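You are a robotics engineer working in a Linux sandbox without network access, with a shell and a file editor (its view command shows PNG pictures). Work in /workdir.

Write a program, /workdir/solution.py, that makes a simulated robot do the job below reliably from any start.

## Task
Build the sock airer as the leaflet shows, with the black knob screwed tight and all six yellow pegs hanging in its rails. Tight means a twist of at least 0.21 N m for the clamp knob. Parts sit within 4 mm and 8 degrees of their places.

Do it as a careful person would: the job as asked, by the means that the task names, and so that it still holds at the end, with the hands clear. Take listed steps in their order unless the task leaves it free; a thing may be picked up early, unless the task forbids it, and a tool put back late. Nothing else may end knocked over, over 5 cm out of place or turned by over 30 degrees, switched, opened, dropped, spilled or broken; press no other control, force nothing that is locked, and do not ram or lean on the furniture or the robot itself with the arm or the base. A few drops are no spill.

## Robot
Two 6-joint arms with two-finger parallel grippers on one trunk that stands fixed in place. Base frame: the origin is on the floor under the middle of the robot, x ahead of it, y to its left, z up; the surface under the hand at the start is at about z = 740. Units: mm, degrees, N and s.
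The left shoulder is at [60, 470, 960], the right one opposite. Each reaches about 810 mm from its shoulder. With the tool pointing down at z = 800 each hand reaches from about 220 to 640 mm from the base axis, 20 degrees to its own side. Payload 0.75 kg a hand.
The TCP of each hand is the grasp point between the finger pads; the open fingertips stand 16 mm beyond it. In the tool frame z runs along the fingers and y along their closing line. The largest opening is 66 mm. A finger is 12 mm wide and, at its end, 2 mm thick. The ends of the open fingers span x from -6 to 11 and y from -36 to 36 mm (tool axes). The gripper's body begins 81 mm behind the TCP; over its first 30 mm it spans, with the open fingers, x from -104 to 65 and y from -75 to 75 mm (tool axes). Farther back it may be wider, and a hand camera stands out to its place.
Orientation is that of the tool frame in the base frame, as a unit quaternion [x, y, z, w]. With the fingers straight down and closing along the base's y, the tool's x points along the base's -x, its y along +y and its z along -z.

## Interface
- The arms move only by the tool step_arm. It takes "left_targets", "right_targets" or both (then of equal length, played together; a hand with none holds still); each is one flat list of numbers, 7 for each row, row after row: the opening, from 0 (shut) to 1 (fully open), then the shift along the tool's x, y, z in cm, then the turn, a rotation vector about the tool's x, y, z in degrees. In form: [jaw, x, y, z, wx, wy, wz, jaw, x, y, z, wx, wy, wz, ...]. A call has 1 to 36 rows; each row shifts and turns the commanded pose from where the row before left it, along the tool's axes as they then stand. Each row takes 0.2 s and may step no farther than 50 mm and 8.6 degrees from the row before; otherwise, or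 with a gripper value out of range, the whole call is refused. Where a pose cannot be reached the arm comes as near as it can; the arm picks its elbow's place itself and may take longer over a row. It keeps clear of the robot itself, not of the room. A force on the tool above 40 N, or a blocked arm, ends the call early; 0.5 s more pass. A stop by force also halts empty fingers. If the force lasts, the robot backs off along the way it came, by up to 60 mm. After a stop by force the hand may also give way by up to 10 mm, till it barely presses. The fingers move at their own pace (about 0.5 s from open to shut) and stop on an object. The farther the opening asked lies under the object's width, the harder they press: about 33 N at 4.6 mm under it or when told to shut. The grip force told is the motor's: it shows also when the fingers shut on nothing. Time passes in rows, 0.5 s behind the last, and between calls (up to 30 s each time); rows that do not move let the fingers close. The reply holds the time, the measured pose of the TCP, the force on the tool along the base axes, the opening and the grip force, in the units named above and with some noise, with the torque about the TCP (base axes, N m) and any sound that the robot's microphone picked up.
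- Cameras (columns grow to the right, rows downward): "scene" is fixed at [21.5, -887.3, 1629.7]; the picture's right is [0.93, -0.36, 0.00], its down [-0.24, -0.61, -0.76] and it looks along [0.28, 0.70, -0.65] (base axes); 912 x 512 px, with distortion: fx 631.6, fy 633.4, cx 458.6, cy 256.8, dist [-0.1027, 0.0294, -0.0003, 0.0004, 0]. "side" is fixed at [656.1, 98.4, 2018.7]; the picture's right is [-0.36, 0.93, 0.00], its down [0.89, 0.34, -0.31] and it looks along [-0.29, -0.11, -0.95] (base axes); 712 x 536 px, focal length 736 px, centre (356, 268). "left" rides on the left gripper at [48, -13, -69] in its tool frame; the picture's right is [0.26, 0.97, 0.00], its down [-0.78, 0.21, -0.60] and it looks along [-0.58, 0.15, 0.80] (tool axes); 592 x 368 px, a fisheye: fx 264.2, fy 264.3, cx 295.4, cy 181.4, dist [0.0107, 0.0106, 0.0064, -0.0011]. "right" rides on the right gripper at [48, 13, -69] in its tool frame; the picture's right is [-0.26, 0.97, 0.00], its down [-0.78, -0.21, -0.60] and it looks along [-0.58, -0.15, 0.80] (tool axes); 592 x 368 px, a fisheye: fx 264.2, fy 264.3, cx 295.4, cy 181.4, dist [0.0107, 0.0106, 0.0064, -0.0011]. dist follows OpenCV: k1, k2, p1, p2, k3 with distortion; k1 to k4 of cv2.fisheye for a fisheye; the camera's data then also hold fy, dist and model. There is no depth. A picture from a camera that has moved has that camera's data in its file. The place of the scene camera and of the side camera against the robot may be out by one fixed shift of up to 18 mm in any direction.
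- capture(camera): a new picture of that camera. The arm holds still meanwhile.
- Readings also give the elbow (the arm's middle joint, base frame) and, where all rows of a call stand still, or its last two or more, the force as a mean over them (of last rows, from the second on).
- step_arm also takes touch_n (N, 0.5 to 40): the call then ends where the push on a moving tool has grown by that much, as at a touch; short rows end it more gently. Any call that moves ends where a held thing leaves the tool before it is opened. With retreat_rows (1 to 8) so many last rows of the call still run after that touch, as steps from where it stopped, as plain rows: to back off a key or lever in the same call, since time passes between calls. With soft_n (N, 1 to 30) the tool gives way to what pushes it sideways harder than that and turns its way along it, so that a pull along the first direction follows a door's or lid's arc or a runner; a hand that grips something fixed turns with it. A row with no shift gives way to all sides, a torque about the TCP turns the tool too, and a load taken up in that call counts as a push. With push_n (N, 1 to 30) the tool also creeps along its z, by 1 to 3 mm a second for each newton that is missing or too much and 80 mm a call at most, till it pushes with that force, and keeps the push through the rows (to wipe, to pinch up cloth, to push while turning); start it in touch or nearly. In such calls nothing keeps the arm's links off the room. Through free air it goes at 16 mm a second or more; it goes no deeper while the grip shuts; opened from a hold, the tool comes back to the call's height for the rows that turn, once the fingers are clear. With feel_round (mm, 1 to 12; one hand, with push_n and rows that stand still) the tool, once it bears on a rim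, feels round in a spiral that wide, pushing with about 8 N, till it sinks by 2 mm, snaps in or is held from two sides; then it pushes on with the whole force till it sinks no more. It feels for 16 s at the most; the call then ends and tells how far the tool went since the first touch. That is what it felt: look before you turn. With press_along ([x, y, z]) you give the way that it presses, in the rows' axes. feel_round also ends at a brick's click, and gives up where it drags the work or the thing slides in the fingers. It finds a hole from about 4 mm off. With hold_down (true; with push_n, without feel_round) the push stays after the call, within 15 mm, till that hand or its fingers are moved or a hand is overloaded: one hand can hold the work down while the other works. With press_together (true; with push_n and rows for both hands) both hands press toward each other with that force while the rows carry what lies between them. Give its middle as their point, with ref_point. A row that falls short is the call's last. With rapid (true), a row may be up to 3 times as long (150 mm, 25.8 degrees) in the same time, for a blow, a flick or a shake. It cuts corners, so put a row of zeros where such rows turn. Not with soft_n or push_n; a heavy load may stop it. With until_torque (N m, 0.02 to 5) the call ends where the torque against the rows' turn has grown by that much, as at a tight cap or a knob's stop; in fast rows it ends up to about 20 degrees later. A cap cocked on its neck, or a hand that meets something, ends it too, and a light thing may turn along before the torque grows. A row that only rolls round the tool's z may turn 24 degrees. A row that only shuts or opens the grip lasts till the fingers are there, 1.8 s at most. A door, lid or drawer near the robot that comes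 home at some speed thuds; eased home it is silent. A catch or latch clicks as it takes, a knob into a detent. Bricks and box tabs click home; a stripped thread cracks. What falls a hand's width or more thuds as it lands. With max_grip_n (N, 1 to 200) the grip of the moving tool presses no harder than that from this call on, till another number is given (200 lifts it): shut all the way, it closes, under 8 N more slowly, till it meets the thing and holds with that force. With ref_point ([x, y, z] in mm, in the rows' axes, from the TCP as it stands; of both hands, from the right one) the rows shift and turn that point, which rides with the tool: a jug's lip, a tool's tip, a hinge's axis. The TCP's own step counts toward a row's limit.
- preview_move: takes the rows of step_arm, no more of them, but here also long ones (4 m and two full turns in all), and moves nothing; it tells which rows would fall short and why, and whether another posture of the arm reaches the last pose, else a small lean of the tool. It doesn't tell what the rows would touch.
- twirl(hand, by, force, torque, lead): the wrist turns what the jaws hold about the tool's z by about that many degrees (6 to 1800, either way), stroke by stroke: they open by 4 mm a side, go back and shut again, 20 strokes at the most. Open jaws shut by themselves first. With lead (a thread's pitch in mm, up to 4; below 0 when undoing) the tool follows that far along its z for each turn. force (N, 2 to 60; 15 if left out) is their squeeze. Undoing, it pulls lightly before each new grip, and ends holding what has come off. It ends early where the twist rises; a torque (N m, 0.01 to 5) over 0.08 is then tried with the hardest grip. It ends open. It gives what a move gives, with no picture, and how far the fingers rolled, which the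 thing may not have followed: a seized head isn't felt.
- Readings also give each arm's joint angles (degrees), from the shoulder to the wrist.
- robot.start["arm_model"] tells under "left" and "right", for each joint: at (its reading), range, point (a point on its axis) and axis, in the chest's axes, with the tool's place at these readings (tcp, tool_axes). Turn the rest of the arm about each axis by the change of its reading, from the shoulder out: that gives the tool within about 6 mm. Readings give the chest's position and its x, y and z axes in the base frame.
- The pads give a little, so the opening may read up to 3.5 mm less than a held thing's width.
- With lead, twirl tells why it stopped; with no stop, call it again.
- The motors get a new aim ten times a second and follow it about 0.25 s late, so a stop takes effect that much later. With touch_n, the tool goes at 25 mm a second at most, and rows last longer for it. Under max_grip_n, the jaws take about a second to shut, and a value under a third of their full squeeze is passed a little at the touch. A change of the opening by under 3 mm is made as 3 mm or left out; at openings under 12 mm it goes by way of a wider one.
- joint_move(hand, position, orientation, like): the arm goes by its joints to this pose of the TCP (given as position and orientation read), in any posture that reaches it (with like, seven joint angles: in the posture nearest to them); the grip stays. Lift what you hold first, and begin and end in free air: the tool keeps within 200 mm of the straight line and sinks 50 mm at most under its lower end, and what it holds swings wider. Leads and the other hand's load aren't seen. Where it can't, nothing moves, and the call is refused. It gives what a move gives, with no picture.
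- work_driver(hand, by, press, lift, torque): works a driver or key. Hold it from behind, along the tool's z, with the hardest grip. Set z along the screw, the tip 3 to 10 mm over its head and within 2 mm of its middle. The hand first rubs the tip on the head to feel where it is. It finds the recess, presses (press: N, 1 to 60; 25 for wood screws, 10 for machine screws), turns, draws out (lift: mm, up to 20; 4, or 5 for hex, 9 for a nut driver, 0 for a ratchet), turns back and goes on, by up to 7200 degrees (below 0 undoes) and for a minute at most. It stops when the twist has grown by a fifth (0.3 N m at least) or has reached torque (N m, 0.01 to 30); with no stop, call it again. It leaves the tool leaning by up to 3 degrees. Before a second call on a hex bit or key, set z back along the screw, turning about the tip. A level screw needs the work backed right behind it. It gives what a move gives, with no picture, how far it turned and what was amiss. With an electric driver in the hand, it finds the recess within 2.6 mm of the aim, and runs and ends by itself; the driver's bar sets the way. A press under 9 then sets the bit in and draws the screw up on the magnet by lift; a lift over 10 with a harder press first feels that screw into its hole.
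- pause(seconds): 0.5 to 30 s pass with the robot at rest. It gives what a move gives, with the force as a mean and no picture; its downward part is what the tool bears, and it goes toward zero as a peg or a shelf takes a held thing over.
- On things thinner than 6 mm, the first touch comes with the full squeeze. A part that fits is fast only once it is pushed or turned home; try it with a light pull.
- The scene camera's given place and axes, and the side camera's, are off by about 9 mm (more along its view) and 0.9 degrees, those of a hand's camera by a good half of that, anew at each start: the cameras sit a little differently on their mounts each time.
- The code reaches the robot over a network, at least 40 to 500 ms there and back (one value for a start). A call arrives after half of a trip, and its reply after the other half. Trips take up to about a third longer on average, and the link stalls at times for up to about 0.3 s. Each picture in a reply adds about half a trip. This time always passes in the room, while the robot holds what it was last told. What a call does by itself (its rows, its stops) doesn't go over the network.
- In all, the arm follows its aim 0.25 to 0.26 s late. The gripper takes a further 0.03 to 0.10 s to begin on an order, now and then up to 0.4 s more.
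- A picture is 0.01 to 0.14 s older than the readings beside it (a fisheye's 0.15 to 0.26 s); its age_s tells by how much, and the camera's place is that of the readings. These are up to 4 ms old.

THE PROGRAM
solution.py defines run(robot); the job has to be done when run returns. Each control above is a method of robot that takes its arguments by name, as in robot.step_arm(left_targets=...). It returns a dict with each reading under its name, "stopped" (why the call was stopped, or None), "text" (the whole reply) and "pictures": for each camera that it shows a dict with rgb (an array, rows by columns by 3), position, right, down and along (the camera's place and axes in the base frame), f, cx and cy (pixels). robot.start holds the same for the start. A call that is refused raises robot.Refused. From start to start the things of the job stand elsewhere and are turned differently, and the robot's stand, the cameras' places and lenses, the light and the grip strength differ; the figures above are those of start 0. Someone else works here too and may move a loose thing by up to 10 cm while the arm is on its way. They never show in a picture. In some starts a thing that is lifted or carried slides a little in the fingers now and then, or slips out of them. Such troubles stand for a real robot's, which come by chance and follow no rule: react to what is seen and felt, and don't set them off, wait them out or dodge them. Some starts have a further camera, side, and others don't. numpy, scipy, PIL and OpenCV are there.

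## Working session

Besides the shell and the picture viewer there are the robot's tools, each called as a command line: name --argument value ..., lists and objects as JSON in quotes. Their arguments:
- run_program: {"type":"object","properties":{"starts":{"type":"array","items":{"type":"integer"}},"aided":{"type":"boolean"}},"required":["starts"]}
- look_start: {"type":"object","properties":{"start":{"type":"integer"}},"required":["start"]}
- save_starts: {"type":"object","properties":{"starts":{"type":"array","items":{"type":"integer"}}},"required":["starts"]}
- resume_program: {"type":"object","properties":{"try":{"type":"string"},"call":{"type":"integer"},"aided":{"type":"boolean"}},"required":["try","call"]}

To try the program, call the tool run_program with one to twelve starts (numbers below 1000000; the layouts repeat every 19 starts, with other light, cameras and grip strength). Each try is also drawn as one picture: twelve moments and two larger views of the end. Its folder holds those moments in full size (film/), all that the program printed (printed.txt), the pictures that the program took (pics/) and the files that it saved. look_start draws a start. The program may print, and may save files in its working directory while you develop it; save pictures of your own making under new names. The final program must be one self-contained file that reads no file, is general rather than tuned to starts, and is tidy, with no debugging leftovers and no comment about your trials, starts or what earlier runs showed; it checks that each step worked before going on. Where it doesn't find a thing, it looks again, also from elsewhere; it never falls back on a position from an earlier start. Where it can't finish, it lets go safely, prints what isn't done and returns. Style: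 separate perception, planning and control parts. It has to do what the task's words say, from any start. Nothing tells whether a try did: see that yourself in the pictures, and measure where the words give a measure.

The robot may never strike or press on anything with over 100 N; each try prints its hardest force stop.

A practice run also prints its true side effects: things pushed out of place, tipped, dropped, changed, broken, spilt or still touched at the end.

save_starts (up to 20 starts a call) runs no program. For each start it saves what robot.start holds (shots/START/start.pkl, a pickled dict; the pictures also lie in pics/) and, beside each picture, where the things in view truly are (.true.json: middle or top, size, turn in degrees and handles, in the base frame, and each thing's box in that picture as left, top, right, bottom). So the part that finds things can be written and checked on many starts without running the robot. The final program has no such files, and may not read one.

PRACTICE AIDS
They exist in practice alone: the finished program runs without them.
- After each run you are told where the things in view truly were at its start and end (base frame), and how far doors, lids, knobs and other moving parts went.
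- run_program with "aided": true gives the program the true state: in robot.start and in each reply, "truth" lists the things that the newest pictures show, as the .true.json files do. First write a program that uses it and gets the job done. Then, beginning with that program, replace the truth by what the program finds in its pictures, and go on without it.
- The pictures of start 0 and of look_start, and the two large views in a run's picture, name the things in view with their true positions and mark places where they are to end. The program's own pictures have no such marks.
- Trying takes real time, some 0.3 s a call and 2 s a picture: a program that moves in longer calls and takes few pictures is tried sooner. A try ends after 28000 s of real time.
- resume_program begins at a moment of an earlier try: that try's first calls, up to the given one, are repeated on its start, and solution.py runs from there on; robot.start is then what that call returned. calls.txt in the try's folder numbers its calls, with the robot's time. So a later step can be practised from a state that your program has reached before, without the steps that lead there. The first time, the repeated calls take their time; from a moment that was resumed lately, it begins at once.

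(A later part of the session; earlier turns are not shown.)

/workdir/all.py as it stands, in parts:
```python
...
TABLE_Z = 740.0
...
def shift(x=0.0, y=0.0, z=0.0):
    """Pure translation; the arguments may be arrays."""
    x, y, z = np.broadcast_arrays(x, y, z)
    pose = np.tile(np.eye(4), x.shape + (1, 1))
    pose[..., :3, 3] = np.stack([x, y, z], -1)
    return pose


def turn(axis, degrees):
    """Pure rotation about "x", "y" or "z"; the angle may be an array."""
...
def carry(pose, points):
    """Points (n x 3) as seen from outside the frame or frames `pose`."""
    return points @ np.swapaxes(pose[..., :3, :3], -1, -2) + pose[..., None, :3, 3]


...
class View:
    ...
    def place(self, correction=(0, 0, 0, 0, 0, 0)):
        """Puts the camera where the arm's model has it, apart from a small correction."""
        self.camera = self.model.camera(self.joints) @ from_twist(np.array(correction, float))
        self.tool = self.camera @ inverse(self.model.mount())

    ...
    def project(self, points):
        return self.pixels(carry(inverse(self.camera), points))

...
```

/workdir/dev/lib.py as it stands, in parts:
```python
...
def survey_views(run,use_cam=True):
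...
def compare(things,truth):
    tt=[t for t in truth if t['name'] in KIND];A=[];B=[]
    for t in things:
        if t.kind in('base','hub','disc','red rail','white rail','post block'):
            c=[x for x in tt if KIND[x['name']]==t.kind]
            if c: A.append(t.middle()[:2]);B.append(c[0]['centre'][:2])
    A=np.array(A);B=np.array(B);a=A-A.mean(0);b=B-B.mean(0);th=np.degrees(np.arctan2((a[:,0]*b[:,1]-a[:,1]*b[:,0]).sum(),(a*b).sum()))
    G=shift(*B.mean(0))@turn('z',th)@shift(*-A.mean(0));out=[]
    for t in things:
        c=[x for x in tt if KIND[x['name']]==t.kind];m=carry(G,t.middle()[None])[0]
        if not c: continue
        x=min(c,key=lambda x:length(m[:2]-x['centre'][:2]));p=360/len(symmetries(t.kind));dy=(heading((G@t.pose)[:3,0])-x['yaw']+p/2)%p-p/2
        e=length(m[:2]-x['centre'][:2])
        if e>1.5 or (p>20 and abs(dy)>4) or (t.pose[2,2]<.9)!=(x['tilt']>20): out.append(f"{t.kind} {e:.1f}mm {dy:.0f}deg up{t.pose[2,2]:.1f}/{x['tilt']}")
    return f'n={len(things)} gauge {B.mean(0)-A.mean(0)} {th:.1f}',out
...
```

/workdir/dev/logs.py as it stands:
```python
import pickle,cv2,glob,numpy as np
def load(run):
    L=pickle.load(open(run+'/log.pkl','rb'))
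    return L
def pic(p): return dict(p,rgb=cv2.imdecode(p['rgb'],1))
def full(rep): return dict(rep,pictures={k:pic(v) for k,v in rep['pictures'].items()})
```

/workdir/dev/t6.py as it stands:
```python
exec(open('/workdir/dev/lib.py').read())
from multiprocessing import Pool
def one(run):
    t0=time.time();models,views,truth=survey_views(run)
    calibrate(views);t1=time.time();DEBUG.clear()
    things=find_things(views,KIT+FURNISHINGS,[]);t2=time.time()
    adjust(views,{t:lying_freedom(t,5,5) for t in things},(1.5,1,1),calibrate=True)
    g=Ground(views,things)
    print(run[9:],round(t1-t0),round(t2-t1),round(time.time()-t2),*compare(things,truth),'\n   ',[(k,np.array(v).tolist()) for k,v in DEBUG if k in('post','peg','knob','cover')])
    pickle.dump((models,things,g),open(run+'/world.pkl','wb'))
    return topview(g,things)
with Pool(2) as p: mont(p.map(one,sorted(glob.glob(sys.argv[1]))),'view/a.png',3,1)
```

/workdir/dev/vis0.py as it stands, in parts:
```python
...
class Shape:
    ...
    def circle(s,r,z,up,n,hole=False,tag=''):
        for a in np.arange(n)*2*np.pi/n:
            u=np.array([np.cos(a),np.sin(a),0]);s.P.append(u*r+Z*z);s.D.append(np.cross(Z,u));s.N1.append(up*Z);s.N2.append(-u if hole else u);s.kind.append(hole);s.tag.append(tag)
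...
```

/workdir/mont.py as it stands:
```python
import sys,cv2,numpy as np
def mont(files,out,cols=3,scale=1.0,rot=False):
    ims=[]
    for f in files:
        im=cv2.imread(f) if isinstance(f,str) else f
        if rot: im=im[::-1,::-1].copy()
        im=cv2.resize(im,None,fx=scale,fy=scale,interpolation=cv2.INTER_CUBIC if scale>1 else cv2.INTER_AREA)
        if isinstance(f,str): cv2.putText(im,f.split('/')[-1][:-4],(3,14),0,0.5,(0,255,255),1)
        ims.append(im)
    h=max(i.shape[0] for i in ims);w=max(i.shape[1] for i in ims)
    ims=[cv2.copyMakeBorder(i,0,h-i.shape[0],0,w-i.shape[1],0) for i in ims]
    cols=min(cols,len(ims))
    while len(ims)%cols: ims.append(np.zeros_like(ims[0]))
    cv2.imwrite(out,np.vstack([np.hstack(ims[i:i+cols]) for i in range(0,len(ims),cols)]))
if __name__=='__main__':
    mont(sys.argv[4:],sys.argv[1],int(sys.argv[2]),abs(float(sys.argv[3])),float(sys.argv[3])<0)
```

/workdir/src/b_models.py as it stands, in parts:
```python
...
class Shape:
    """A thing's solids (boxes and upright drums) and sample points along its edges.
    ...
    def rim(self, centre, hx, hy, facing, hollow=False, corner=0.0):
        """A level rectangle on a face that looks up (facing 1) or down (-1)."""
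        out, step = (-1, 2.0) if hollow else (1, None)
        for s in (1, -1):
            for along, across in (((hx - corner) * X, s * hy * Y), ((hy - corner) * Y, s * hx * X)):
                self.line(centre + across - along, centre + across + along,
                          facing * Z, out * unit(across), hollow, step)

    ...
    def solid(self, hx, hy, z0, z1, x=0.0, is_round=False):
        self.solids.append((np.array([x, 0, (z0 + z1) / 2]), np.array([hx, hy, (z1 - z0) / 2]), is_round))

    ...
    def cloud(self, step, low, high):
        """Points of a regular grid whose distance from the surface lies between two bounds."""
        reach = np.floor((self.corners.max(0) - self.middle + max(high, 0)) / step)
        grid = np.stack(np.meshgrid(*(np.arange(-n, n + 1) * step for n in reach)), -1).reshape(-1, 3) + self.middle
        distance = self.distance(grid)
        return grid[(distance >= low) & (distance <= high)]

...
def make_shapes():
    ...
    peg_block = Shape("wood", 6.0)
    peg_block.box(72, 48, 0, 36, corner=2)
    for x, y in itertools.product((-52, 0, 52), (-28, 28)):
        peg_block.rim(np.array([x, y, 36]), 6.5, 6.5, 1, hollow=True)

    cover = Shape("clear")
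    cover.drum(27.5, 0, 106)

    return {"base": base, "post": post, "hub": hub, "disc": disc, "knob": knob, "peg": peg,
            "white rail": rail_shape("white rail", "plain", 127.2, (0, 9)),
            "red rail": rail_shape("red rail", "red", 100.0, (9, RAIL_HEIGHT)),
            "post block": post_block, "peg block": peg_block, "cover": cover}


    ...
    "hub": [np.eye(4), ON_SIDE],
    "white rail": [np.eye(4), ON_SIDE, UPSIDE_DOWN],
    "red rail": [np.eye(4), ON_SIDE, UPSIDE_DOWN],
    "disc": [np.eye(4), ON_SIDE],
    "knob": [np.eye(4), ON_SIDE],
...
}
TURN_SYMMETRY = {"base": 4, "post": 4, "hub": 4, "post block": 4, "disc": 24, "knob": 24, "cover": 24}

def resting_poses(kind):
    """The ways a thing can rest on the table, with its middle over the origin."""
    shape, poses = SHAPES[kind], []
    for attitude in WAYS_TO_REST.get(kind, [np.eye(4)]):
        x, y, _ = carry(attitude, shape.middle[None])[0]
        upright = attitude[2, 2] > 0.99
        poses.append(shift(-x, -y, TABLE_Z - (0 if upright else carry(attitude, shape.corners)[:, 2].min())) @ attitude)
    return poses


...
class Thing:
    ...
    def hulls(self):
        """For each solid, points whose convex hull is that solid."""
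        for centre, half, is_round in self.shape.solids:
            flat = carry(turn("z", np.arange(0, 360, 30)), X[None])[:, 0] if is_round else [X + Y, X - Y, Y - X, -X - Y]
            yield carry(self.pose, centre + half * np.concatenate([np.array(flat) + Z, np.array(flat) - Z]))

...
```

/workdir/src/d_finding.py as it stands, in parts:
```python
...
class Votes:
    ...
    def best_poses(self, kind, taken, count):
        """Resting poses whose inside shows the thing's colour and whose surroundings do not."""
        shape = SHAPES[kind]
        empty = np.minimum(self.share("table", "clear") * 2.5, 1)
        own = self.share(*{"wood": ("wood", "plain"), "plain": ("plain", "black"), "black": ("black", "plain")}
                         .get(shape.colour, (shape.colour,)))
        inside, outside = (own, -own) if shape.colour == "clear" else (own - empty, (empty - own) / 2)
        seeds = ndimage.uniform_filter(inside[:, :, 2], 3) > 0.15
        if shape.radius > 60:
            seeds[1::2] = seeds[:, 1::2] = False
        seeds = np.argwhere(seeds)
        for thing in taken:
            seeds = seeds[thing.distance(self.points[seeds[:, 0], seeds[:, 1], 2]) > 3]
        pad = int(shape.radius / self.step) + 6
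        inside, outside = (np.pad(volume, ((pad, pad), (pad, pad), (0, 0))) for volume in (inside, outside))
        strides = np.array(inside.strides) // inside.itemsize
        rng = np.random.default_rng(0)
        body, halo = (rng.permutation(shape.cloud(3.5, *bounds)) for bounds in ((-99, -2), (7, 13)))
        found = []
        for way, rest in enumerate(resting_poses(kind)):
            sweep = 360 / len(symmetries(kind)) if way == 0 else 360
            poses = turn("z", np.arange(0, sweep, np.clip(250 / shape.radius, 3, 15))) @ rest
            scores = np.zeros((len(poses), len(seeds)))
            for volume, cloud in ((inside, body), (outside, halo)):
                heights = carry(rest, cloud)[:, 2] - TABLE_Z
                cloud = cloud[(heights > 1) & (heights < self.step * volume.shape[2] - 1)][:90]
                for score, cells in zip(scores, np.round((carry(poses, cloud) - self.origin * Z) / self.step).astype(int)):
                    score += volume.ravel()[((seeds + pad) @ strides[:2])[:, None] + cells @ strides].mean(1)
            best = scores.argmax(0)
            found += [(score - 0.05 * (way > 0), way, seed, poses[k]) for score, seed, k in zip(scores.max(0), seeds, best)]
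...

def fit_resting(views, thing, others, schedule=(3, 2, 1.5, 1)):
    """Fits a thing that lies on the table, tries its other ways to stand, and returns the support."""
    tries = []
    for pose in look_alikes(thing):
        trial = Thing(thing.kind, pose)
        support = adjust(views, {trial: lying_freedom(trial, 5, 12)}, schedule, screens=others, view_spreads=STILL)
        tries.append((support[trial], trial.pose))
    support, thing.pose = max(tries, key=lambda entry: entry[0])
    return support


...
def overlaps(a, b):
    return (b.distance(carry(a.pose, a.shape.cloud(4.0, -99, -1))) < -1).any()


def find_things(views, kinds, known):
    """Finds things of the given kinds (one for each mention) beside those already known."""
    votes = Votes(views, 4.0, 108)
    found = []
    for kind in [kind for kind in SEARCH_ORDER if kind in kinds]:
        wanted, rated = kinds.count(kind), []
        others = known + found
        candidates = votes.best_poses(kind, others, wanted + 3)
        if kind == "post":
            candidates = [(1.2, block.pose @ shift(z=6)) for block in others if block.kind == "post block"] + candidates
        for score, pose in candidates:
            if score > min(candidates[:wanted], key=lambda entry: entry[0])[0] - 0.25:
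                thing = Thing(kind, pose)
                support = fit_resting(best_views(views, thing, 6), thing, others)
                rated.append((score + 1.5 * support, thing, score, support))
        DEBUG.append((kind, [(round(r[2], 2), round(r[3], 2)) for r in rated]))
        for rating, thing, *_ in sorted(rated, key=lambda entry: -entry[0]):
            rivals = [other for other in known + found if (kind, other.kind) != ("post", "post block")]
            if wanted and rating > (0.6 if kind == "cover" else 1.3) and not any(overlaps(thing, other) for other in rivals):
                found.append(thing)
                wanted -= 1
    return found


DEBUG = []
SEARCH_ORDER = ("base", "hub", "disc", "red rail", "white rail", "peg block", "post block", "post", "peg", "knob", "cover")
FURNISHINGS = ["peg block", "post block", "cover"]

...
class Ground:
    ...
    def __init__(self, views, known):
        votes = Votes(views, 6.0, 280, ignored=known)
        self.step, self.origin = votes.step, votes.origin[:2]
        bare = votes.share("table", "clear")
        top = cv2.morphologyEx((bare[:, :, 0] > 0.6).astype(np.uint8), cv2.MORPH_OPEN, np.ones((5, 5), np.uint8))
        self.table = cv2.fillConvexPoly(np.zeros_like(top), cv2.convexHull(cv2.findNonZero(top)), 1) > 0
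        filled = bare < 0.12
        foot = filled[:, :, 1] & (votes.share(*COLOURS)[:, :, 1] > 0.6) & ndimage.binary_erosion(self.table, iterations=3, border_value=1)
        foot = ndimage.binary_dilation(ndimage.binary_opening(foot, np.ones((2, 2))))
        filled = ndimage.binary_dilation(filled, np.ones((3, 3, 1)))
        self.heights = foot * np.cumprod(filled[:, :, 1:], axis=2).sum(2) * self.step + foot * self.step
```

```bash
cd /workdir && python3 - <<'EOF'
s=open('src/b_models.py').read()
s=s.replace('''    return {"base": base,''','''    leaflet = Shape("plain", 8.0)
    leaflet.solid(151.5, 210, -60, 0)
    leaflet.rim(0 * Z, 151.5, 210, 1)

    return {"base": base,''').replace('"cover": cover}','"cover": cover, "leaflet": leaflet}')
s=s.replace('''UPSIDE_DOWN],
}''','''UPSIDE_DOWN],
    "leaflet": [turn("y", -60)],
}''').replace('"cover": 24}','"cover": 24, "leaflet": 1}')
s=s.replace('''        upright = attitude[2, 2] > 0.99
        poses.append(shift(-x, -y, TABLE_Z - (0 if upright else carry(attitude, shape.corners)[:, 2].min())) @ attitude)''','''        lowest = carry(attitude, shape.edges[:, 0])[:, 2].min() - {"base": 1.9, "leaflet": 3.7}.get(kind, 0)
        poses.append(shift(-x, -y, TABLE_Z - lowest) @ attitude)''')
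open('src/b_models.py','w').write(s)
s=open('src/d_finding.py').read()
s=s.replace('"red rail", "white rail", "peg block", "post block", "post",','"red rail", "white rail", "peg block", "leaflet", "post block", "post",').replace('FURNISHINGS = ["peg block", "post block", "cover"]','FURNISHINGS = ["peg block", "post block", "leaflet", "cover"]')
s=s.replace("< -1).any()","< -3).any()")
s=s.replace("def fit_resting(views, thing, others, schedule=(3, 2, 1.5, 1)):","def fit_resting(views, thing, others):").replace('''    tries = []
''','''    tries = []
    schedule = (7, 5, 4, 3, 2, 1.5, 1) if thing.kind in ("leaflet", "cover") else (3, 2, 1.5, 1)
''')
s=s.replace('''        for rating, thing, *_ in sorted''','''        for _, thing, _, support in sorted''').replace('''rating > (0.6 if kind == "cover" else 1.3)''','''support > (0.15 if kind == "cover" else 0.38)''')
s=s.replace('''        if shape.radius > 60:
            seeds[1::2] = seeds[:, 1::2] = False
        seeds = np.argwhere(seeds)
''','''        seeds = np.argwhere(seeds)
        seeds = seeds[(seeds % (1 + int(shape.radius > 60) + int(shape.radius > 200)) == 0).all(1)]
''').replace("np.clip(250 / shape.radius, 3, 15)","np.clip(250 / shape.radius, 2, 15)").replace("shape.cloud(3.5, *bounds)","shape.cloud(max(3.5, shape.radius / 40), *bounds)").replace("a.shape.cloud(4.0, -99, -1)","a.shape.cloud(max(4.0, a.shape.radius / 20), -99, -1)")
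s=s.replace('''        foot = ndimage.binary_dilation(ndimage.binary_opening(foot, np.ones((2, 2))))
''','''        for thing in known:
            if thing.kind == "leaflet":
                cells = (next(thing.hulls())[:, 1::-1] - self.origin[::-1]) / self.step
                under = cv2.fillConvexPoly(np.zeros_like(top), cv2.convexHull(cells.astype(np.int32)), 1)
                foot &= ~ndimage.binary_dilation(under, iterations=3)
        foot = ndimage.binary_dilation(ndimage.binary_opening(foot, np.ones((2, 2))))
''')
open('src/d_finding.py','w').write(s)
EOF
sed -i "s/('post','peg','knob','cover')/('leaflet','knob','cover')/; s/if e>1.5 or (p>20 and abs(dy)>4)/if e>2.5 or (p>20 and abs(dy)>7)/" dev/t6.py dev/lib.py; python3 dev/t6.py 'runs/007_*'
cat > dev/t9.py <<'EOF'
exec(open('/workdir/dev/lib.py').read())
ims=[]
for run,ks in (('runs/007_start8',(13,8,11)),('runs/007_start9',(2,7,9))):
    _,views,truth=survey_views(run);models,things,g=pickle.load(open(run+'/world.pkl','rb'))
    for k in ks:
        v=views[k];v.model=models[v.model.side];v.place();im=(255*(v.image[...,::-1]/255)**.6).astype(np.uint8).copy()
        for x,z,c in ((200,833,(0,0,255)),(220,833,(0,255,0)),(200,800,(255,0,0))):
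            for p in v.project(np.array([[x,y,z] for y in range(-600,600,15)],float)): cv2.circle(im,tuple(p.round().astype(int)),1,c,-1)
        ims.append(im[::-1,::-1])
mont(ims,'view/b.png',3,1)
EOF
python3 dev/t9.py
```

```text
start123456 10 9 3 n=15 gauge [ 4.19 12.21] 0.5 [] 
    [('leaflet', [[0.72, 0.23], [0.65, 0.26], [0.64, 0.21], [0.63, 0.21]]), ('knob', [[1.25, 0.49], [1.11, 0.78]]), ('cover', [[0.38, 0.67], [0.27, 0.67], [0.26, 0.14]])]
start2 8 13 5 n=16 gauge [-1.97 -5.5 ] -0.5 ['peg 2.9mm -3deg up1.0/0'] 
    [('leaflet', [[0.69, 0.21], [0.65, 0.24], [0.63, 0.19], [0.62, 0.25]]), ('knob', [[1.23, 0.42], [1.02, 0.76]]), ('cover', [[0.34, 0.49]])]
start3 11 10 3 n=16 gauge [-1.75 -4.38] -0.1 ['disc 3.4mm -2deg up1.0/0', 'white rail 5.7mm 1deg up-1.0/0', 'peg 0.6mm -89deg up1.0/0', 'peg 3.0mm 1deg up1.0/0', 'peg 2.5mm 1deg up1.0/0', 'knob 2.9mm 3deg up1.0/0', 'cover 2.8mm -0deg up1.0/0'] 
    [('leaflet', [[0.69, 0.29], [0.66, 0.23], [0.63, 0.3], [0.62, 0.19]]), ('knob', [[1.23, 0.38], [1.11, 0.61], [0.99, 0.25]]), ('cover', [[0.36, 0.46], [0.3, 0.17]])]
start39 9 9 3 n=16 gauge [1.28 1.41] -0.0 [] 
    [('leaflet', [[0.7, 0.24], [0.67, 0.21], [0.65, 0.19], [0.63, 0.2]]), ('knob', [[1.22, 0.47], [1.0, 0.76], [0.98, 0.28]]), ('cover', [[0.49, 0.69], [0.33, 0.66], [0.29, 0.19]])]
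start6 11 10 3 n=16 gauge [-2.86 -1.53] -0.2 [] 
    [('leaflet', [[0.74, 0.19], [0.7, 0.38], [0.7, 0.2], [0.7, 0.38]]), ('knob', [[1.25, 0.47], [1.22, 0.76]]), ('cover', [[0.56, 0.61], [0.41, 0.24], [0.41, 0.37]])]
start7 9 10 3 n=17 gauge [-7.9  -1.36] -0.2 ['peg 0.6mm 8deg up1.0/0'] 
    [('leaflet', [[0.68, 0.4], [0.67, 0.21], [0.65, 0.23], [0.64, 0.17]]), ('knob', [[1.28, 0.46], [1.21, 0.78]]), ('cover', [[0.34, 0.61], [0.26, 0.61]])]
start1007 9 9 3 n=14 gauge [0.6 0.8] 0.7 ['peg 1.3mm 13deg up1.0/0', 'peg 0.9mm -88deg up1.0/0', 'knob 0.5mm 5deg up0.0/0'] 
    [('leaflet', [[0.71, 0.2], [0.64, 0.2], [0.64, 0.17], [0.63, 0.14]]), ('knob', [[1.21, 0.33], [1.17, 0.45], [1.16, 0.27], [1.12, 0.31]]), ('cover', [[0.44, 0.47], [0.33, 0.18]])]
start11 8 13 5 n=15 gauge [  1.06 -10.11] -0.5 ['peg 0.9mm 48deg up1.0/0', 'peg 2.6mm 80deg up1.0/0'] 
    [('leaflet', [[0.69, 0.18], [0.65, 0.18], [0.64, 0.26], [0.63, 0.16]]), ('knob', [[0.95, 0.3], [0.95, 0.23], [0.91, 0.23], [0.9, 0.28]]), ('cover', [[0.51, 0.42], [0.3, 0.37], [0.3, 0.22]])]
start4 12 11 4 n=16 gauge [ 0.91 -7.69] 0.0 ['peg 0.7mm -12deg up1.0/0'] 
    [('leaflet', [[0.7, 0.36], [0.64, 0.23], [0.64, 0.23], [0.63, 0.25]]), ('knob', [[1.27, 0.44], [1.09, 0.77]]), ('cover', [[0.4, 0.54], [0.33, 0.56], [0.3, 0.15]])]
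start5 9 9 5 n=16 gauge [2.77 2.78] 0.2 [] 
    [('leaflet', [[0.69, 0.24], [0.66, 0.25], [0.66, 0.2], [0.62, 0.24]]), ('knob', [[1.24, 0.42], [1.12, 0.76]]), ('cover', [[0.32, 0.53], [0.26, 0.38]])]
start8 9 10 4 n=17 gauge [ 1.18 -4.01] -0.2 ['peg 0.4mm -7deg up1.0/0', 'peg 1.4mm -86deg up1.0/0', 'peg 1.8mm -87deg up1.0/0'] 
    [('leaflet', [[0.67, 0.22], [0.66, 0.31], [0.63, 0.24], [0.63, 0.43]]), ('knob', [[1.21, 0.42], [1.0, 0.68]]), ('cover', [[0.38, 0.43], [0.27, 0.13], [0.26, 0.16]])]
start9 9 11 2 n=16 gauge [-4.6  -0.14] -0.4 ['peg 4.0mm -3deg up1.0/0', 'peg 1.6mm 7deg up1.0/0'] 
    [('leaflet', [[0.67, 0.18], [0.66, 0.28], [0.65, 0.22], [0.63, 0.21]]), ('knob', [[1.23, 0.47], [1.21, 0.74]]), ('cover', [[0.42, 0.43], [0.28, 0.18], [0.27, 0.28]])]
```

View /workdir/view/b.png

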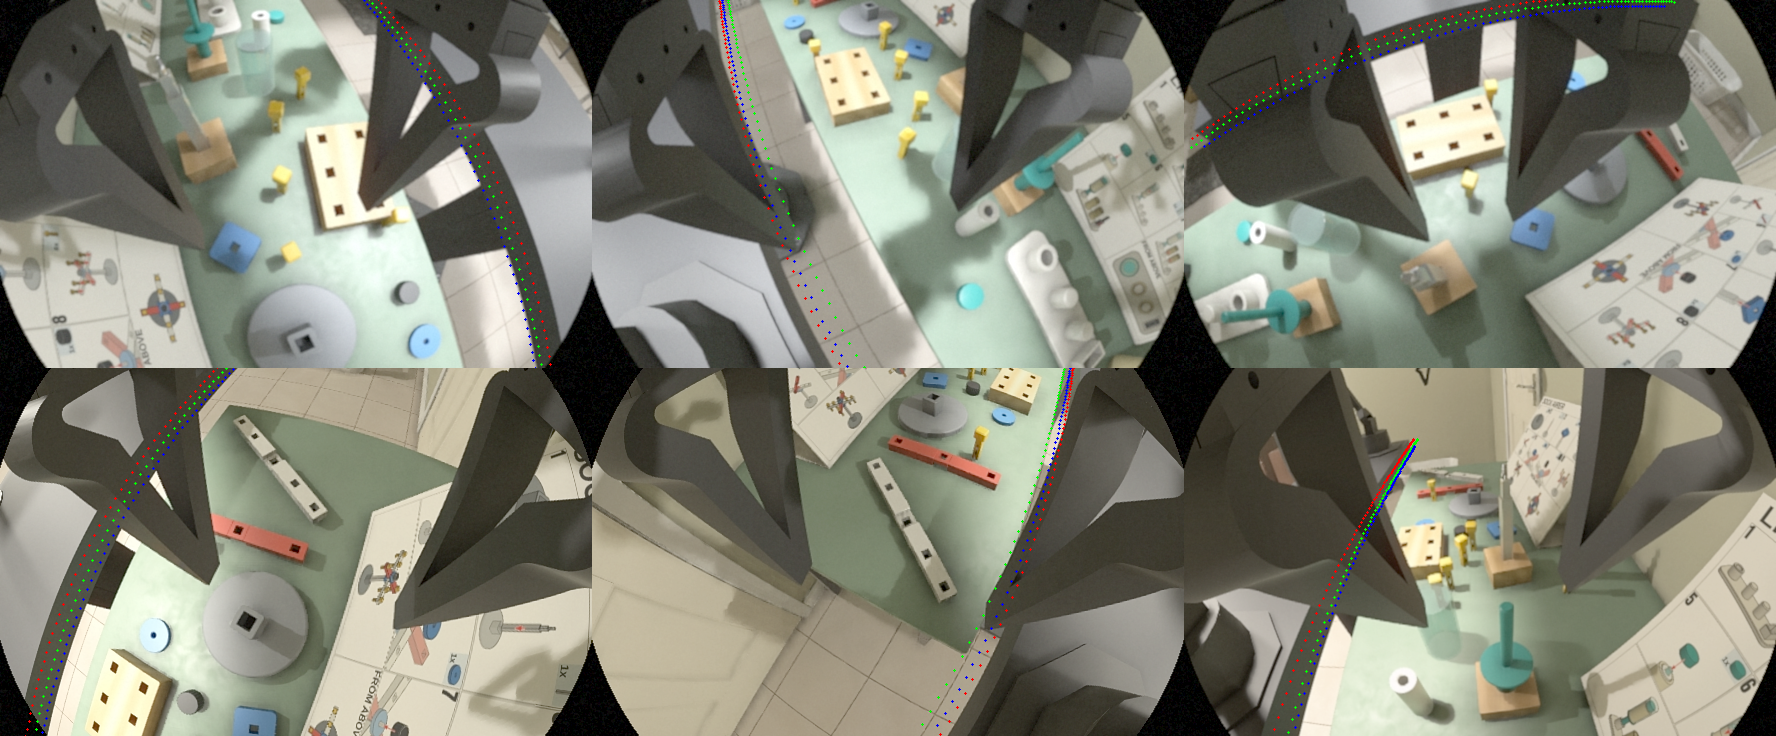

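```bash
cd /workdir && wc -l src/*.py dev/*.py && cat src/a_geometry.py src/b_models.py
```

```text
  166 src/a_geometry.py
  260 src/b_models.py
  257 src/c_vision.py
  239 src/d_finding.py
   56 dev/bundle0.py
   38 dev/ex2.py
   42 dev/ex3.py
   11 dev/ex4.py
   32 dev/ex6.py
   60 dev/exlib.py
   25 dev/fing0.py
   66 dev/fing1.py
   85 dev/fing2.py
   54 dev/fit0.py
   42 dev/kin0.py
   58 dev/lib.py
    6 dev/logs.py
   20 dev/rec.py
   43 dev/survey_pick.py
   10 dev/t1.py
   13 dev/t2.py
   14 dev/t3.py
   17 dev/t4.py
   14 dev/t5.py
   12 dev/t6.py
   11 dev/t7.py
   12 dev/t8.py
   10 dev/t9.py
  123 dev/vis0.py
 1796 total
"""Builds the sock airer with two arms, guided by the two hand cameras.

Parts of this file: geometry and kinematics, models of the things, perception, planning,
control, and the job itself. Lengths are in mm, angles in degrees, poses are 4 x 4 matrices.
"""
import functools
import heapq
import itertools

import cv2
import numpy as np
from scipy import ndimage
from scipy.spatial.transform import Rotation

# ======================================================================================
# Geometry and kinematics
# ======================================================================================

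X, Y, Z = np.eye(3)
TABLE_Z = 740.0
SIDES = ("left", "right")


def shift(x=0.0, y=0.0, z=0.0):
    """Pure translation; the arguments may be arrays."""
    x, y, z = np.broadcast_arrays(x, y, z)
    pose = np.tile(np.eye(4), x.shape + (1, 1))
    pose[..., :3, 3] = np.stack([x, y, z], -1)
    return pose


def turn(axis, degrees):
    """Pure rotation about "x", "y" or "z"; the angle may be an array."""
    angle = np.radians(degrees)
    i, j = {"x": (1, 2), "y": (2, 0), "z": (0, 1)}[axis]
    pose = np.tile(np.eye(4), np.shape(angle) + (1, 1))
    pose[..., i, i] = pose[..., j, j] = np.cos(angle)
    pose[..., j, i] = np.sin(angle)
    pose[..., i, j] = -np.sin(angle)
    return pose


def pose_of(rotation, position):
    pose = np.eye(4)
    pose[:3, :3], pose[:3, 3] = rotation, position
    return pose


def inverse(pose):
    result = np.zeros_like(pose)
    result[..., :3, :3] = np.swapaxes(pose[..., :3, :3], -1, -2)
    result[..., :3, 3:] = -result[..., :3, :3] @ pose[..., :3, 3:]
    result[..., 3, 3] = 1.0
    return result


def carry(pose, points):
    """Points (n x 3) as seen from outside the frame or frames `pose`."""
    return points @ np.swapaxes(pose[..., :3, :3], -1, -2) + pose[..., None, :3, 3]


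def from_twist(twist):
    """Pose from a shift and a rotation vector."""
    return pose_of(Rotation.from_rotvec(twist[3:], degrees=True).as_matrix(), twist[:3])


def to_twist(pose):
    rotation = Rotation.from_matrix(pose[..., :3, :3]).as_rotvec(degrees=True)
    return np.concatenate([pose[..., :3, 3], rotation], -1)


def adjoint(pose):
    """Matrix that turns a twist in the frame `pose` into the same twist in the outer frame."""
    rotation = pose[:3, :3]
    lever = np.radians(np.cross(pose[:3, 3], rotation.T).T)
    return np.block([[rotation, lever], [np.zeros((3, 3)), rotation]])


def length(vectors):
    return np.linalg.norm(vectors, axis=-1)


def unit(vectors):
    return vectors / (length(vectors)[..., None] + 1e-12)


def angle_between(a, b):
    return np.degrees(np.arccos(np.clip((unit(a) * unit(b)).sum(-1), -1, 1)))


def gap(a, b):
    """Distance and angle between two poses."""
    twist = to_twist(inverse(a) @ b)
    return length(twist[..., :3]), length(twist[..., 3:])


POINTING_DOWN = turn("y", 180)
SHOULDERS = {"left": np.array([60.0, 470.0, 960.0]), "right": np.array([60.0, -470.0, 960.0])}
UPPER_ARM = (59.55, 300.0)
FOREARM = 300.0
WRIST_TO_TCP = 199.7
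JOINT_LOW = np.array([-150.0, -70.0, 24.0, -120.0, 18.0, -168.0])
JOINT_HIGH = np.array([150.0, 66.0, 150.0, 120.0, 120.0, 168.0])


def link_frames(shoulder, joints):
    """Frames of the elbow, the wrist and the tool for joint angles (... x 6)."""
    q = np.moveaxis(np.asarray(joints, float), -1, 0)
    elbow = (shift(*shoulder) @ turn("z", q[0]) @ turn("y", q[1])
             @ shift(UPPER_ARM[0], 0, UPPER_ARM[1]) @ turn("y", q[2] - 90))
    wrist = elbow @ shift(FOREARM) @ turn("x", q[3]) @ turn("y", q[4])
    return elbow, wrist, wrist @ turn("x", q[5]) @ shift(WRIST_TO_TCP) @ turn("y", 90)


def solve_joints(shoulder, tool):
    """Joint angles for tool poses, elbow up and wrist bent down; NaN where out of reach."""
    wrist = tool[..., :3, 3] - WRIST_TO_TCP * tool[..., :3, 2] - shoulder
    reach, upper = length(wrist), np.hypot(*UPPER_ARM)
    crook = np.degrees(np.arctan2(*UPPER_ARM))
    with np.errstate(invalid="ignore"):
        at_shoulder = np.arccos((upper ** 2 + reach ** 2 - FOREARM ** 2) / (2 * upper * reach))
        at_elbow = np.arccos((upper ** 2 + FOREARM ** 2 - reach ** 2) / (2 * upper * FOREARM))
    waist = np.degrees(np.arctan2(wrist[..., 1], wrist[..., 0]))
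    lean = np.degrees(np.arctan2(length(wrist[..., :2]), wrist[..., 2]) - at_shoulder) - crook
    bend = 180 - np.degrees(at_elbow) + crook
    m = turn("y", 90 - lean - bend) @ turn("z", -waist) @ tool @ turn("y", -90)
    hand = np.degrees([np.arctan2(m[..., 1, 0], -m[..., 2, 0]),
                       np.arccos(np.clip(m[..., 0, 0], -1, 1)),
                       np.arctan2(m[..., 0, 1], m[..., 0, 2])])
    return np.stack([waist, lean, bend, *hand], -1)


def joint_margin(joints):
    """Degrees to the nearest end of the working range; negative outside of it."""
    margin = np.minimum(joints - JOINT_LOW, JOINT_HIGH - joints).min(-1)
    return np.nan_to_num(margin, nan=-99.0)


class ArmModel:
    """Where an arm's tool and camera truly are for given joint readings.

    `errors` holds the joints' offsets (6), the shift of the shoulder (3) and the shift and
    turn of the camera on its mount (6).
    """

    def __init__(self, side):
        self.side = side
        self.errors = np.zeros(15)
        s = 1.0 if side == "left" else -1.0
        axes = np.array([[0.256 * s, 0.967, 0], [-0.776, 0.205 * s, -0.596], [-0.576, 0.153 * s, 0.803]])
        self.nominal_mount = pose_of(Rotation.from_matrix(axes.T).as_matrix(), [47.9, -12.7 * s, -69.0])

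    def frames(self, joints):
        return link_frames(SHOULDERS[self.side] + self.errors[6:9], joints + self.errors[:6])

    def tool(self, joints):
        return self.frames(joints)[2]

    def mount(self):
        return self.nominal_mount @ from_twist(self.errors[9:])

    def camera(self, joints):
        return self.tool(joints) @ self.mount()

    def joints(self, tool):
        return solve_joints(SHOULDERS[self.side] + self.errors[6:9], tool) - self.errors[:6]


# ======================================================================================
# Models of the things
# ======================================================================================

class Shape:
    """A thing's solids (boxes and upright drums) and sample points along its edges.

    Each edge sample has a direction and the normals of the two faces that meet there.
    """

    def __init__(self, colour, step=4.0):
        self.colour, self.step = colour, step
        self.solids = []
        self.edges = np.zeros((0, 4, 3))
        self.hollow = np.zeros(0, bool)

    def _add(self, points, direction, first, second, hollow=False):
        samples = np.stack(np.broadcast_arrays(points, direction, first, second), 1)
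        self.edges = np.concatenate([self.edges, samples])
        self.hollow = np.concatenate([self.hollow, np.full(len(samples), hollow)])

    def line(self, a, b, first, second, hollow=False, step=None):
        a, b = np.array(a, float), np.array(b, float)
        count = max(2, round(length(b - a) / (step or self.step)))
        along = (np.arange(count)[:, None] + 1) / (count + 1)
        self._add(a + (b - a) * along, unit(b - a), first, second, hollow)

    def rim(self, centre, hx, hy, facing, hollow=False, corner=0.0):
        """A level rectangle on a face that looks up (facing 1) or down (-1)."""
        out, step = (-1, 2.0) if hollow else (1, None)
        for s in (1, -1):
            for along, across in (((hx - corner) * X, s * hy * Y), ((hy - corner) * Y, s * hx * X)):
                self.line(centre + across - along, centre + across + along,
                          facing * Z, out * unit(across), hollow, step)

    def ring(self, radius, z, facing, hollow=False):
        angles = np.linspace(0, 2 * np.pi, max(16, round(6.3 * radius / self.step)), endpoint=False)
        out = np.stack([np.cos(angles), np.sin(angles), 0 * angles], 1)
        self._add(out * radius + z * Z, np.cross(Z, out), facing * Z, -out if hollow else out, hollow)

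    def uprights(self, hx, hy, z0, z1, x=0.0):
        for sx, sy in itertools.product((1, -1), repeat=2):
            self.line([x + sx * hx, sy * hy, z0], [x + sx * hx, sy * hy, z1], sx * X, sy * Y)

    def solid(self, hx, hy, z0, z1, x=0.0, is_round=False):
        self.solids.append((np.array([x, 0, (z0 + z1) / 2]), np.array([hx, hy, (z1 - z0) / 2]), is_round))

    def box(self, hx, hy, z0, z1, x=0.0, corner=0.0):
        self.solid(hx, hy, z0, z1, x)
        self.rim(np.array([x, 0, z1]), hx, hy, 1, corner=corner)
        self.rim(np.array([x, 0, z0]), hx, hy, -1, corner=corner)
        if corner < 4:
            self.uprights(hx - 0.2 * corner, hy - 0.2 * corner, z0, z1, x)

    def drum(self, radius, z0, z1):
        self.solid(radius, radius, z0, z1, is_round=True)
        self.ring(radius, z1, 1)
        self.ring(radius, z0, -1)

    def slot(self, x, y, hx, hy, z0, z1):
        """A rectangular hole through the thing."""
        self.rim(np.array([x, y, z1]), hx, hy, 1, hollow=True)
        self.rim(np.array([x, y, z0]), hx, hy, -1, hollow=True)

    def corners(self):
        signs = np.array(list(itertools.product((-1, 1), repeat=3)))
        return np.concatenate([centre + half * signs for centre, half, _ in self.solids])

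    def middle(self):
        return (self.corners.min(0) + self.corners.max(0)) / 2

    def radius(self):
        return length(self.corners - self.middle).max()

    def distance(self, points):
        """Signed distance of points, given in the shape's frame, from its surface."""
        nearest = np.full(points.shape[:-1], np.inf)
        for centre, half, is_round in self.solids:
            beyond = np.abs(points - centre) - half
            if is_round:
                beyond[..., 0], beyond[..., 1] = length((points - centre)[..., :2]) - half[0], -np.inf
            nearest = np.minimum(nearest, length(np.maximum(beyond, 0)) + np.minimum(beyond.max(-1), 0))
        return nearest

    def cloud(self, step, low, high):
        """Points of a regular grid whose distance from the surface lies between two bounds."""
        reach = np.floor((self.corners.max(0) - self.middle + max(high, 0)) / step)
        grid = np.stack(np.meshgrid(*(np.arange(-n, n + 1) * step for n in reach)), -1).reshape(-1, 3) + self.middle
        distance = self.distance(grid)
        return grid[(distance >= low) & (distance <= high)]

    def outline_from(self, eye):
        """Edge samples, with the sides of the drums as they appear from `eye`."""
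        sides = Shape(self.colour, self.step / 2)
        for centre, half, is_round in self.solids:
            distance = length(eye[:2] - centre[:2])
            if is_round and half[2] > 8 and distance > 1.5 * half[0]:
                towards = unit((eye - centre) * [1, 1, 0])
                cosine = half[0] / distance
                for s in (1, -1):
                    out = cosine * towards + s * np.sqrt(1 - cosine ** 2) * np.cross(Z, towards)
                    foot = centre + out * half[0]
                    sides.line(foot - Z * half[2], foot + Z * half[2], towards, -towards)
        return np.concatenate([self.edges, sides.edges]), np.concatenate([self.hollow, sides.hollow])


SOCKET_TOP, POST_SEAT = 50.0, 5.0
POST_SHOULDER, SPIGOT_TOP, STUD_TOP = 150.0, 180.0, 202.0
HUB_HEIGHT, RAIL_HEIGHT, DISC_HEIGHT, KNOB_HEIGHT, PEG_STEM = 12.0, 18.0, 10.0, 22.0, 50.0
PEG_HOLES = {"white rail": (-112.3, -62.2, 62.2, 112.3), "red rail": (-85.2, 85.2)}


def rail_shape(name, colour, half_length, bridge):
    rail = Shape(colour)
    arm = (half_length - 13.2) / 2
    for s in (1, -1):
        rail.box(arm, 12.45, 0, RAIL_HEIGHT, x=s * (13.2 + arm))
        for z, facing in zip(bridge, (-Z, Z)):
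            rail.line([-13, s * 12.45, z], [13, s * 12.45, z], facing, s * Y)
    rail.solid(13.2, 12.45, *bridge)
    rail.slot(0, 0, 6.2, 6.2, *bridge)
    for x in PEG_HOLES[name]:
        rail.slot(x, 0, 6.4, 5.4, 0, RAIL_HEIGHT)
    return rail


def make_shapes():
    base = Shape("plain", 5.0)
    base.drum(69.5, 1.9, 14)
    base.solid(16, 16, 14, SOCKET_TOP)
    base.rim(SOCKET_TOP * Z, 16, 16, 1, corner=2)
    base.rim(SOCKET_TOP * Z, 9.2, 9.2, 1, hollow=True)
    base.uprights(15.7, 15.7, 16, SOCKET_TOP - 2)

    post = Shape("plain", 3.0)
    post.box(8.9, 8.9, 0, POST_SHOULDER + 0.3)
    post.solid(5.9, 5.9, POST_SHOULDER, SPIGOT_TOP)
    post.uprights(5.9, 5.9, POST_SHOULDER, SPIGOT_TOP - 2)
    post.rim((SPIGOT_TOP - 1.7) * Z, 5.9, 5.9, 1)
    post.solid(4, 4, SPIGOT_TOP, STUD_TOP, is_round=True)
    post.ring(3.8, STUD_TOP, 1)

    hub = Shape("blue")
    hub.box(27, 27, 0, HUB_HEIGHT, corner=6)
    hub.slot(0, 0, 6.15, 6.15, 0, HUB_HEIGHT)

    disc = Shape("blue", 3.0)
    disc.drum(24.7, 0, DISC_HEIGHT)
    disc.ring(4.7, DISC_HEIGHT, 1, hollow=True)
    disc.ring(4.7, 0, -1, hollow=True)

    knob = Shape("black", 2.5)
    knob.drum(15.2, 0, KNOB_HEIGHT)

    peg = Shape("yellow", 2.5)
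    peg.solid(5.9, 4.95, 0, PEG_STEM)
    peg.uprights(5.9, 4.95, 0, PEG_STEM)
    peg.rim(0 * Z, 5.9, 4.95, -1)
    peg.box(9.95, 9, PEG_STEM, 64.3, corner=2)

    post_block = Shape("wood", 5.0)
    post_block.box(35, 35, 0, 40, corner=2)

    peg_block = Shape("wood", 6.0)
    peg_block.box(72, 48, 0, 36, corner=2)
    for x, y in itertools.product((-52, 0, 52), (-28, 28)):
        peg_block.rim(np.array([x, y, 36]), 6.5, 6.5, 1, hollow=True)

    cover = Shape("clear")
    cover.drum(27.5, 0, 106)

    leaflet = Shape("plain", 8.0)
    leaflet.solid(151.5, 210, -60, 0)
    leaflet.rim(0 * Z, 151.5, 210, 1)

    return {"base": base, "post": post, "hub": hub, "disc": disc, "knob": knob, "peg": peg,
            "white rail": rail_shape("white rail", "plain", 127.2, (0, 9)),
            "red rail": rail_shape("red rail", "red", 100.0, (9, RAIL_HEIGHT)),
            "post block": post_block, "peg block": peg_block, "cover": cover, "leaflet": leaflet}


SHAPES = make_shapes()
KIT = ["base", "post", "hub", "white rail", "red rail", "disc", "knob"] + ["peg"] * 6
ON_SIDE, ON_END, UPSIDE_DOWN = turn("x", 90), turn("y", 90), turn("x", 180)
WAYS_TO_REST = {
    "post": [np.eye(4), ON_SIDE],
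    "hub": [np.eye(4), ON_SIDE],
    "white rail": [np.eye(4), ON_SIDE, UPSIDE_DOWN],
    "red rail": [np.eye(4), ON_SIDE, UPSIDE_DOWN],
    "disc": [np.eye(4), ON_SIDE],
    "knob": [np.eye(4), ON_SIDE],
    "peg": [np.eye(4), turn("x", 85.4), turn("y", 85.4), UPSIDE_DOWN],
    "leaflet": [turn("y", -60)],
}
TURN_SYMMETRY = {"base": 4, "post": 4, "hub": 4, "post block": 4, "disc": 24, "knob": 24, "cover": 24, "leaflet": 1}


def resting_poses(kind):
    """The ways a thing can rest on the table, with its middle over the origin."""
    shape, poses = SHAPES[kind], []
    for attitude in WAYS_TO_REST.get(kind, [np.eye(4)]):
        x, y, _ = carry(attitude, shape.middle[None])[0]
        lowest = carry(attitude, shape.edges[:, 0])[:, 2].min() - {"base": 1.9, "leaflet": 3.7}.get(kind, 0)
        poses.append(shift(-x, -y, TABLE_Z - lowest) @ attitude)
    return poses


def symmetries(kind):
    """The turns about its own axis that leave a thing looking the same."""
    return turn("z", np.arange(0, 360, 360 / TURN_SYMMETRY.get(kind, 2)))


class Thing:
    """One thing in the room, with its pose in the base frame."""

    def __init__(self, kind, pose):
        self.kind, self.shape, self.pose = kind, SHAPES[kind], pose

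    def middle(self):
        return carry(self.pose, self.shape.middle[None])[0]

    def hulls(self):
        """For each solid, points whose convex hull is that solid."""
        for centre, half, is_round in self.shape.solids:
            flat = carry(turn("z", np.arange(0, 360, 30)), X[None])[:, 0] if is_round else [X + Y, X - Y, Y - X, -X - Y]
            yield carry(self.pose, centre + half * np.concatenate([np.array(flat) + Z, np.array(flat) - Z]))

    def distance(self, points):
        return self.shape.distance((points - self.pose[:3, 3]) @ self.pose[:3, :3])


def finger_section(z, opening, inner, outer):
    """Corners of a cut through the finger on the tool's +y side."""
    back = 16 - z
    return [[x, opening / 2 + y, z] for x in (-1.5 - 0.352 * back, 9 + 0.2 * back) for y in (inner, outer)]


def finger_hulls(opening):
    """Convex pieces that together cover both fingers, in the tool frame."""
    blade = finger_section(16, opening, 0, 2) + finger_section(-35, opening, 4.8, 24)
    root = finger_section(-35, opening, 4, 38) + finger_section(-67, opening, 7, 38)
    return [np.array(piece) * [1, s, 1] for piece in (blade, root) for s in (1, -1)]


def finger_outline(opening, eye):
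    """Points and directions of the fingers' edges that stand out as seen from `eye`."""
    edges = Shape("black", 2.0)
    for s in (1, -1):
        tip, knuckle = (np.array(finger_section(z, opening, 0.095 * (16 - z), 2 + 0.433 * (16 - z))) * [1, s, 1]
                        for z in (12, -18))
        edges.line(tip[3], knuckle[3], Z, Z)
        if opening > 25 and opening / 2 - s * eye[1] > 12:
            edges.line(tip[0], tip[0] + 1.55 * (knuckle[0] - tip[0]), Z, Z)
            edges.line([-1, s * opening / 2, 16], [7, s * opening / 2, 16], Z, Z, step=1.3)
    return edges.edges[:, 0], edges.edges[:, 1]
```

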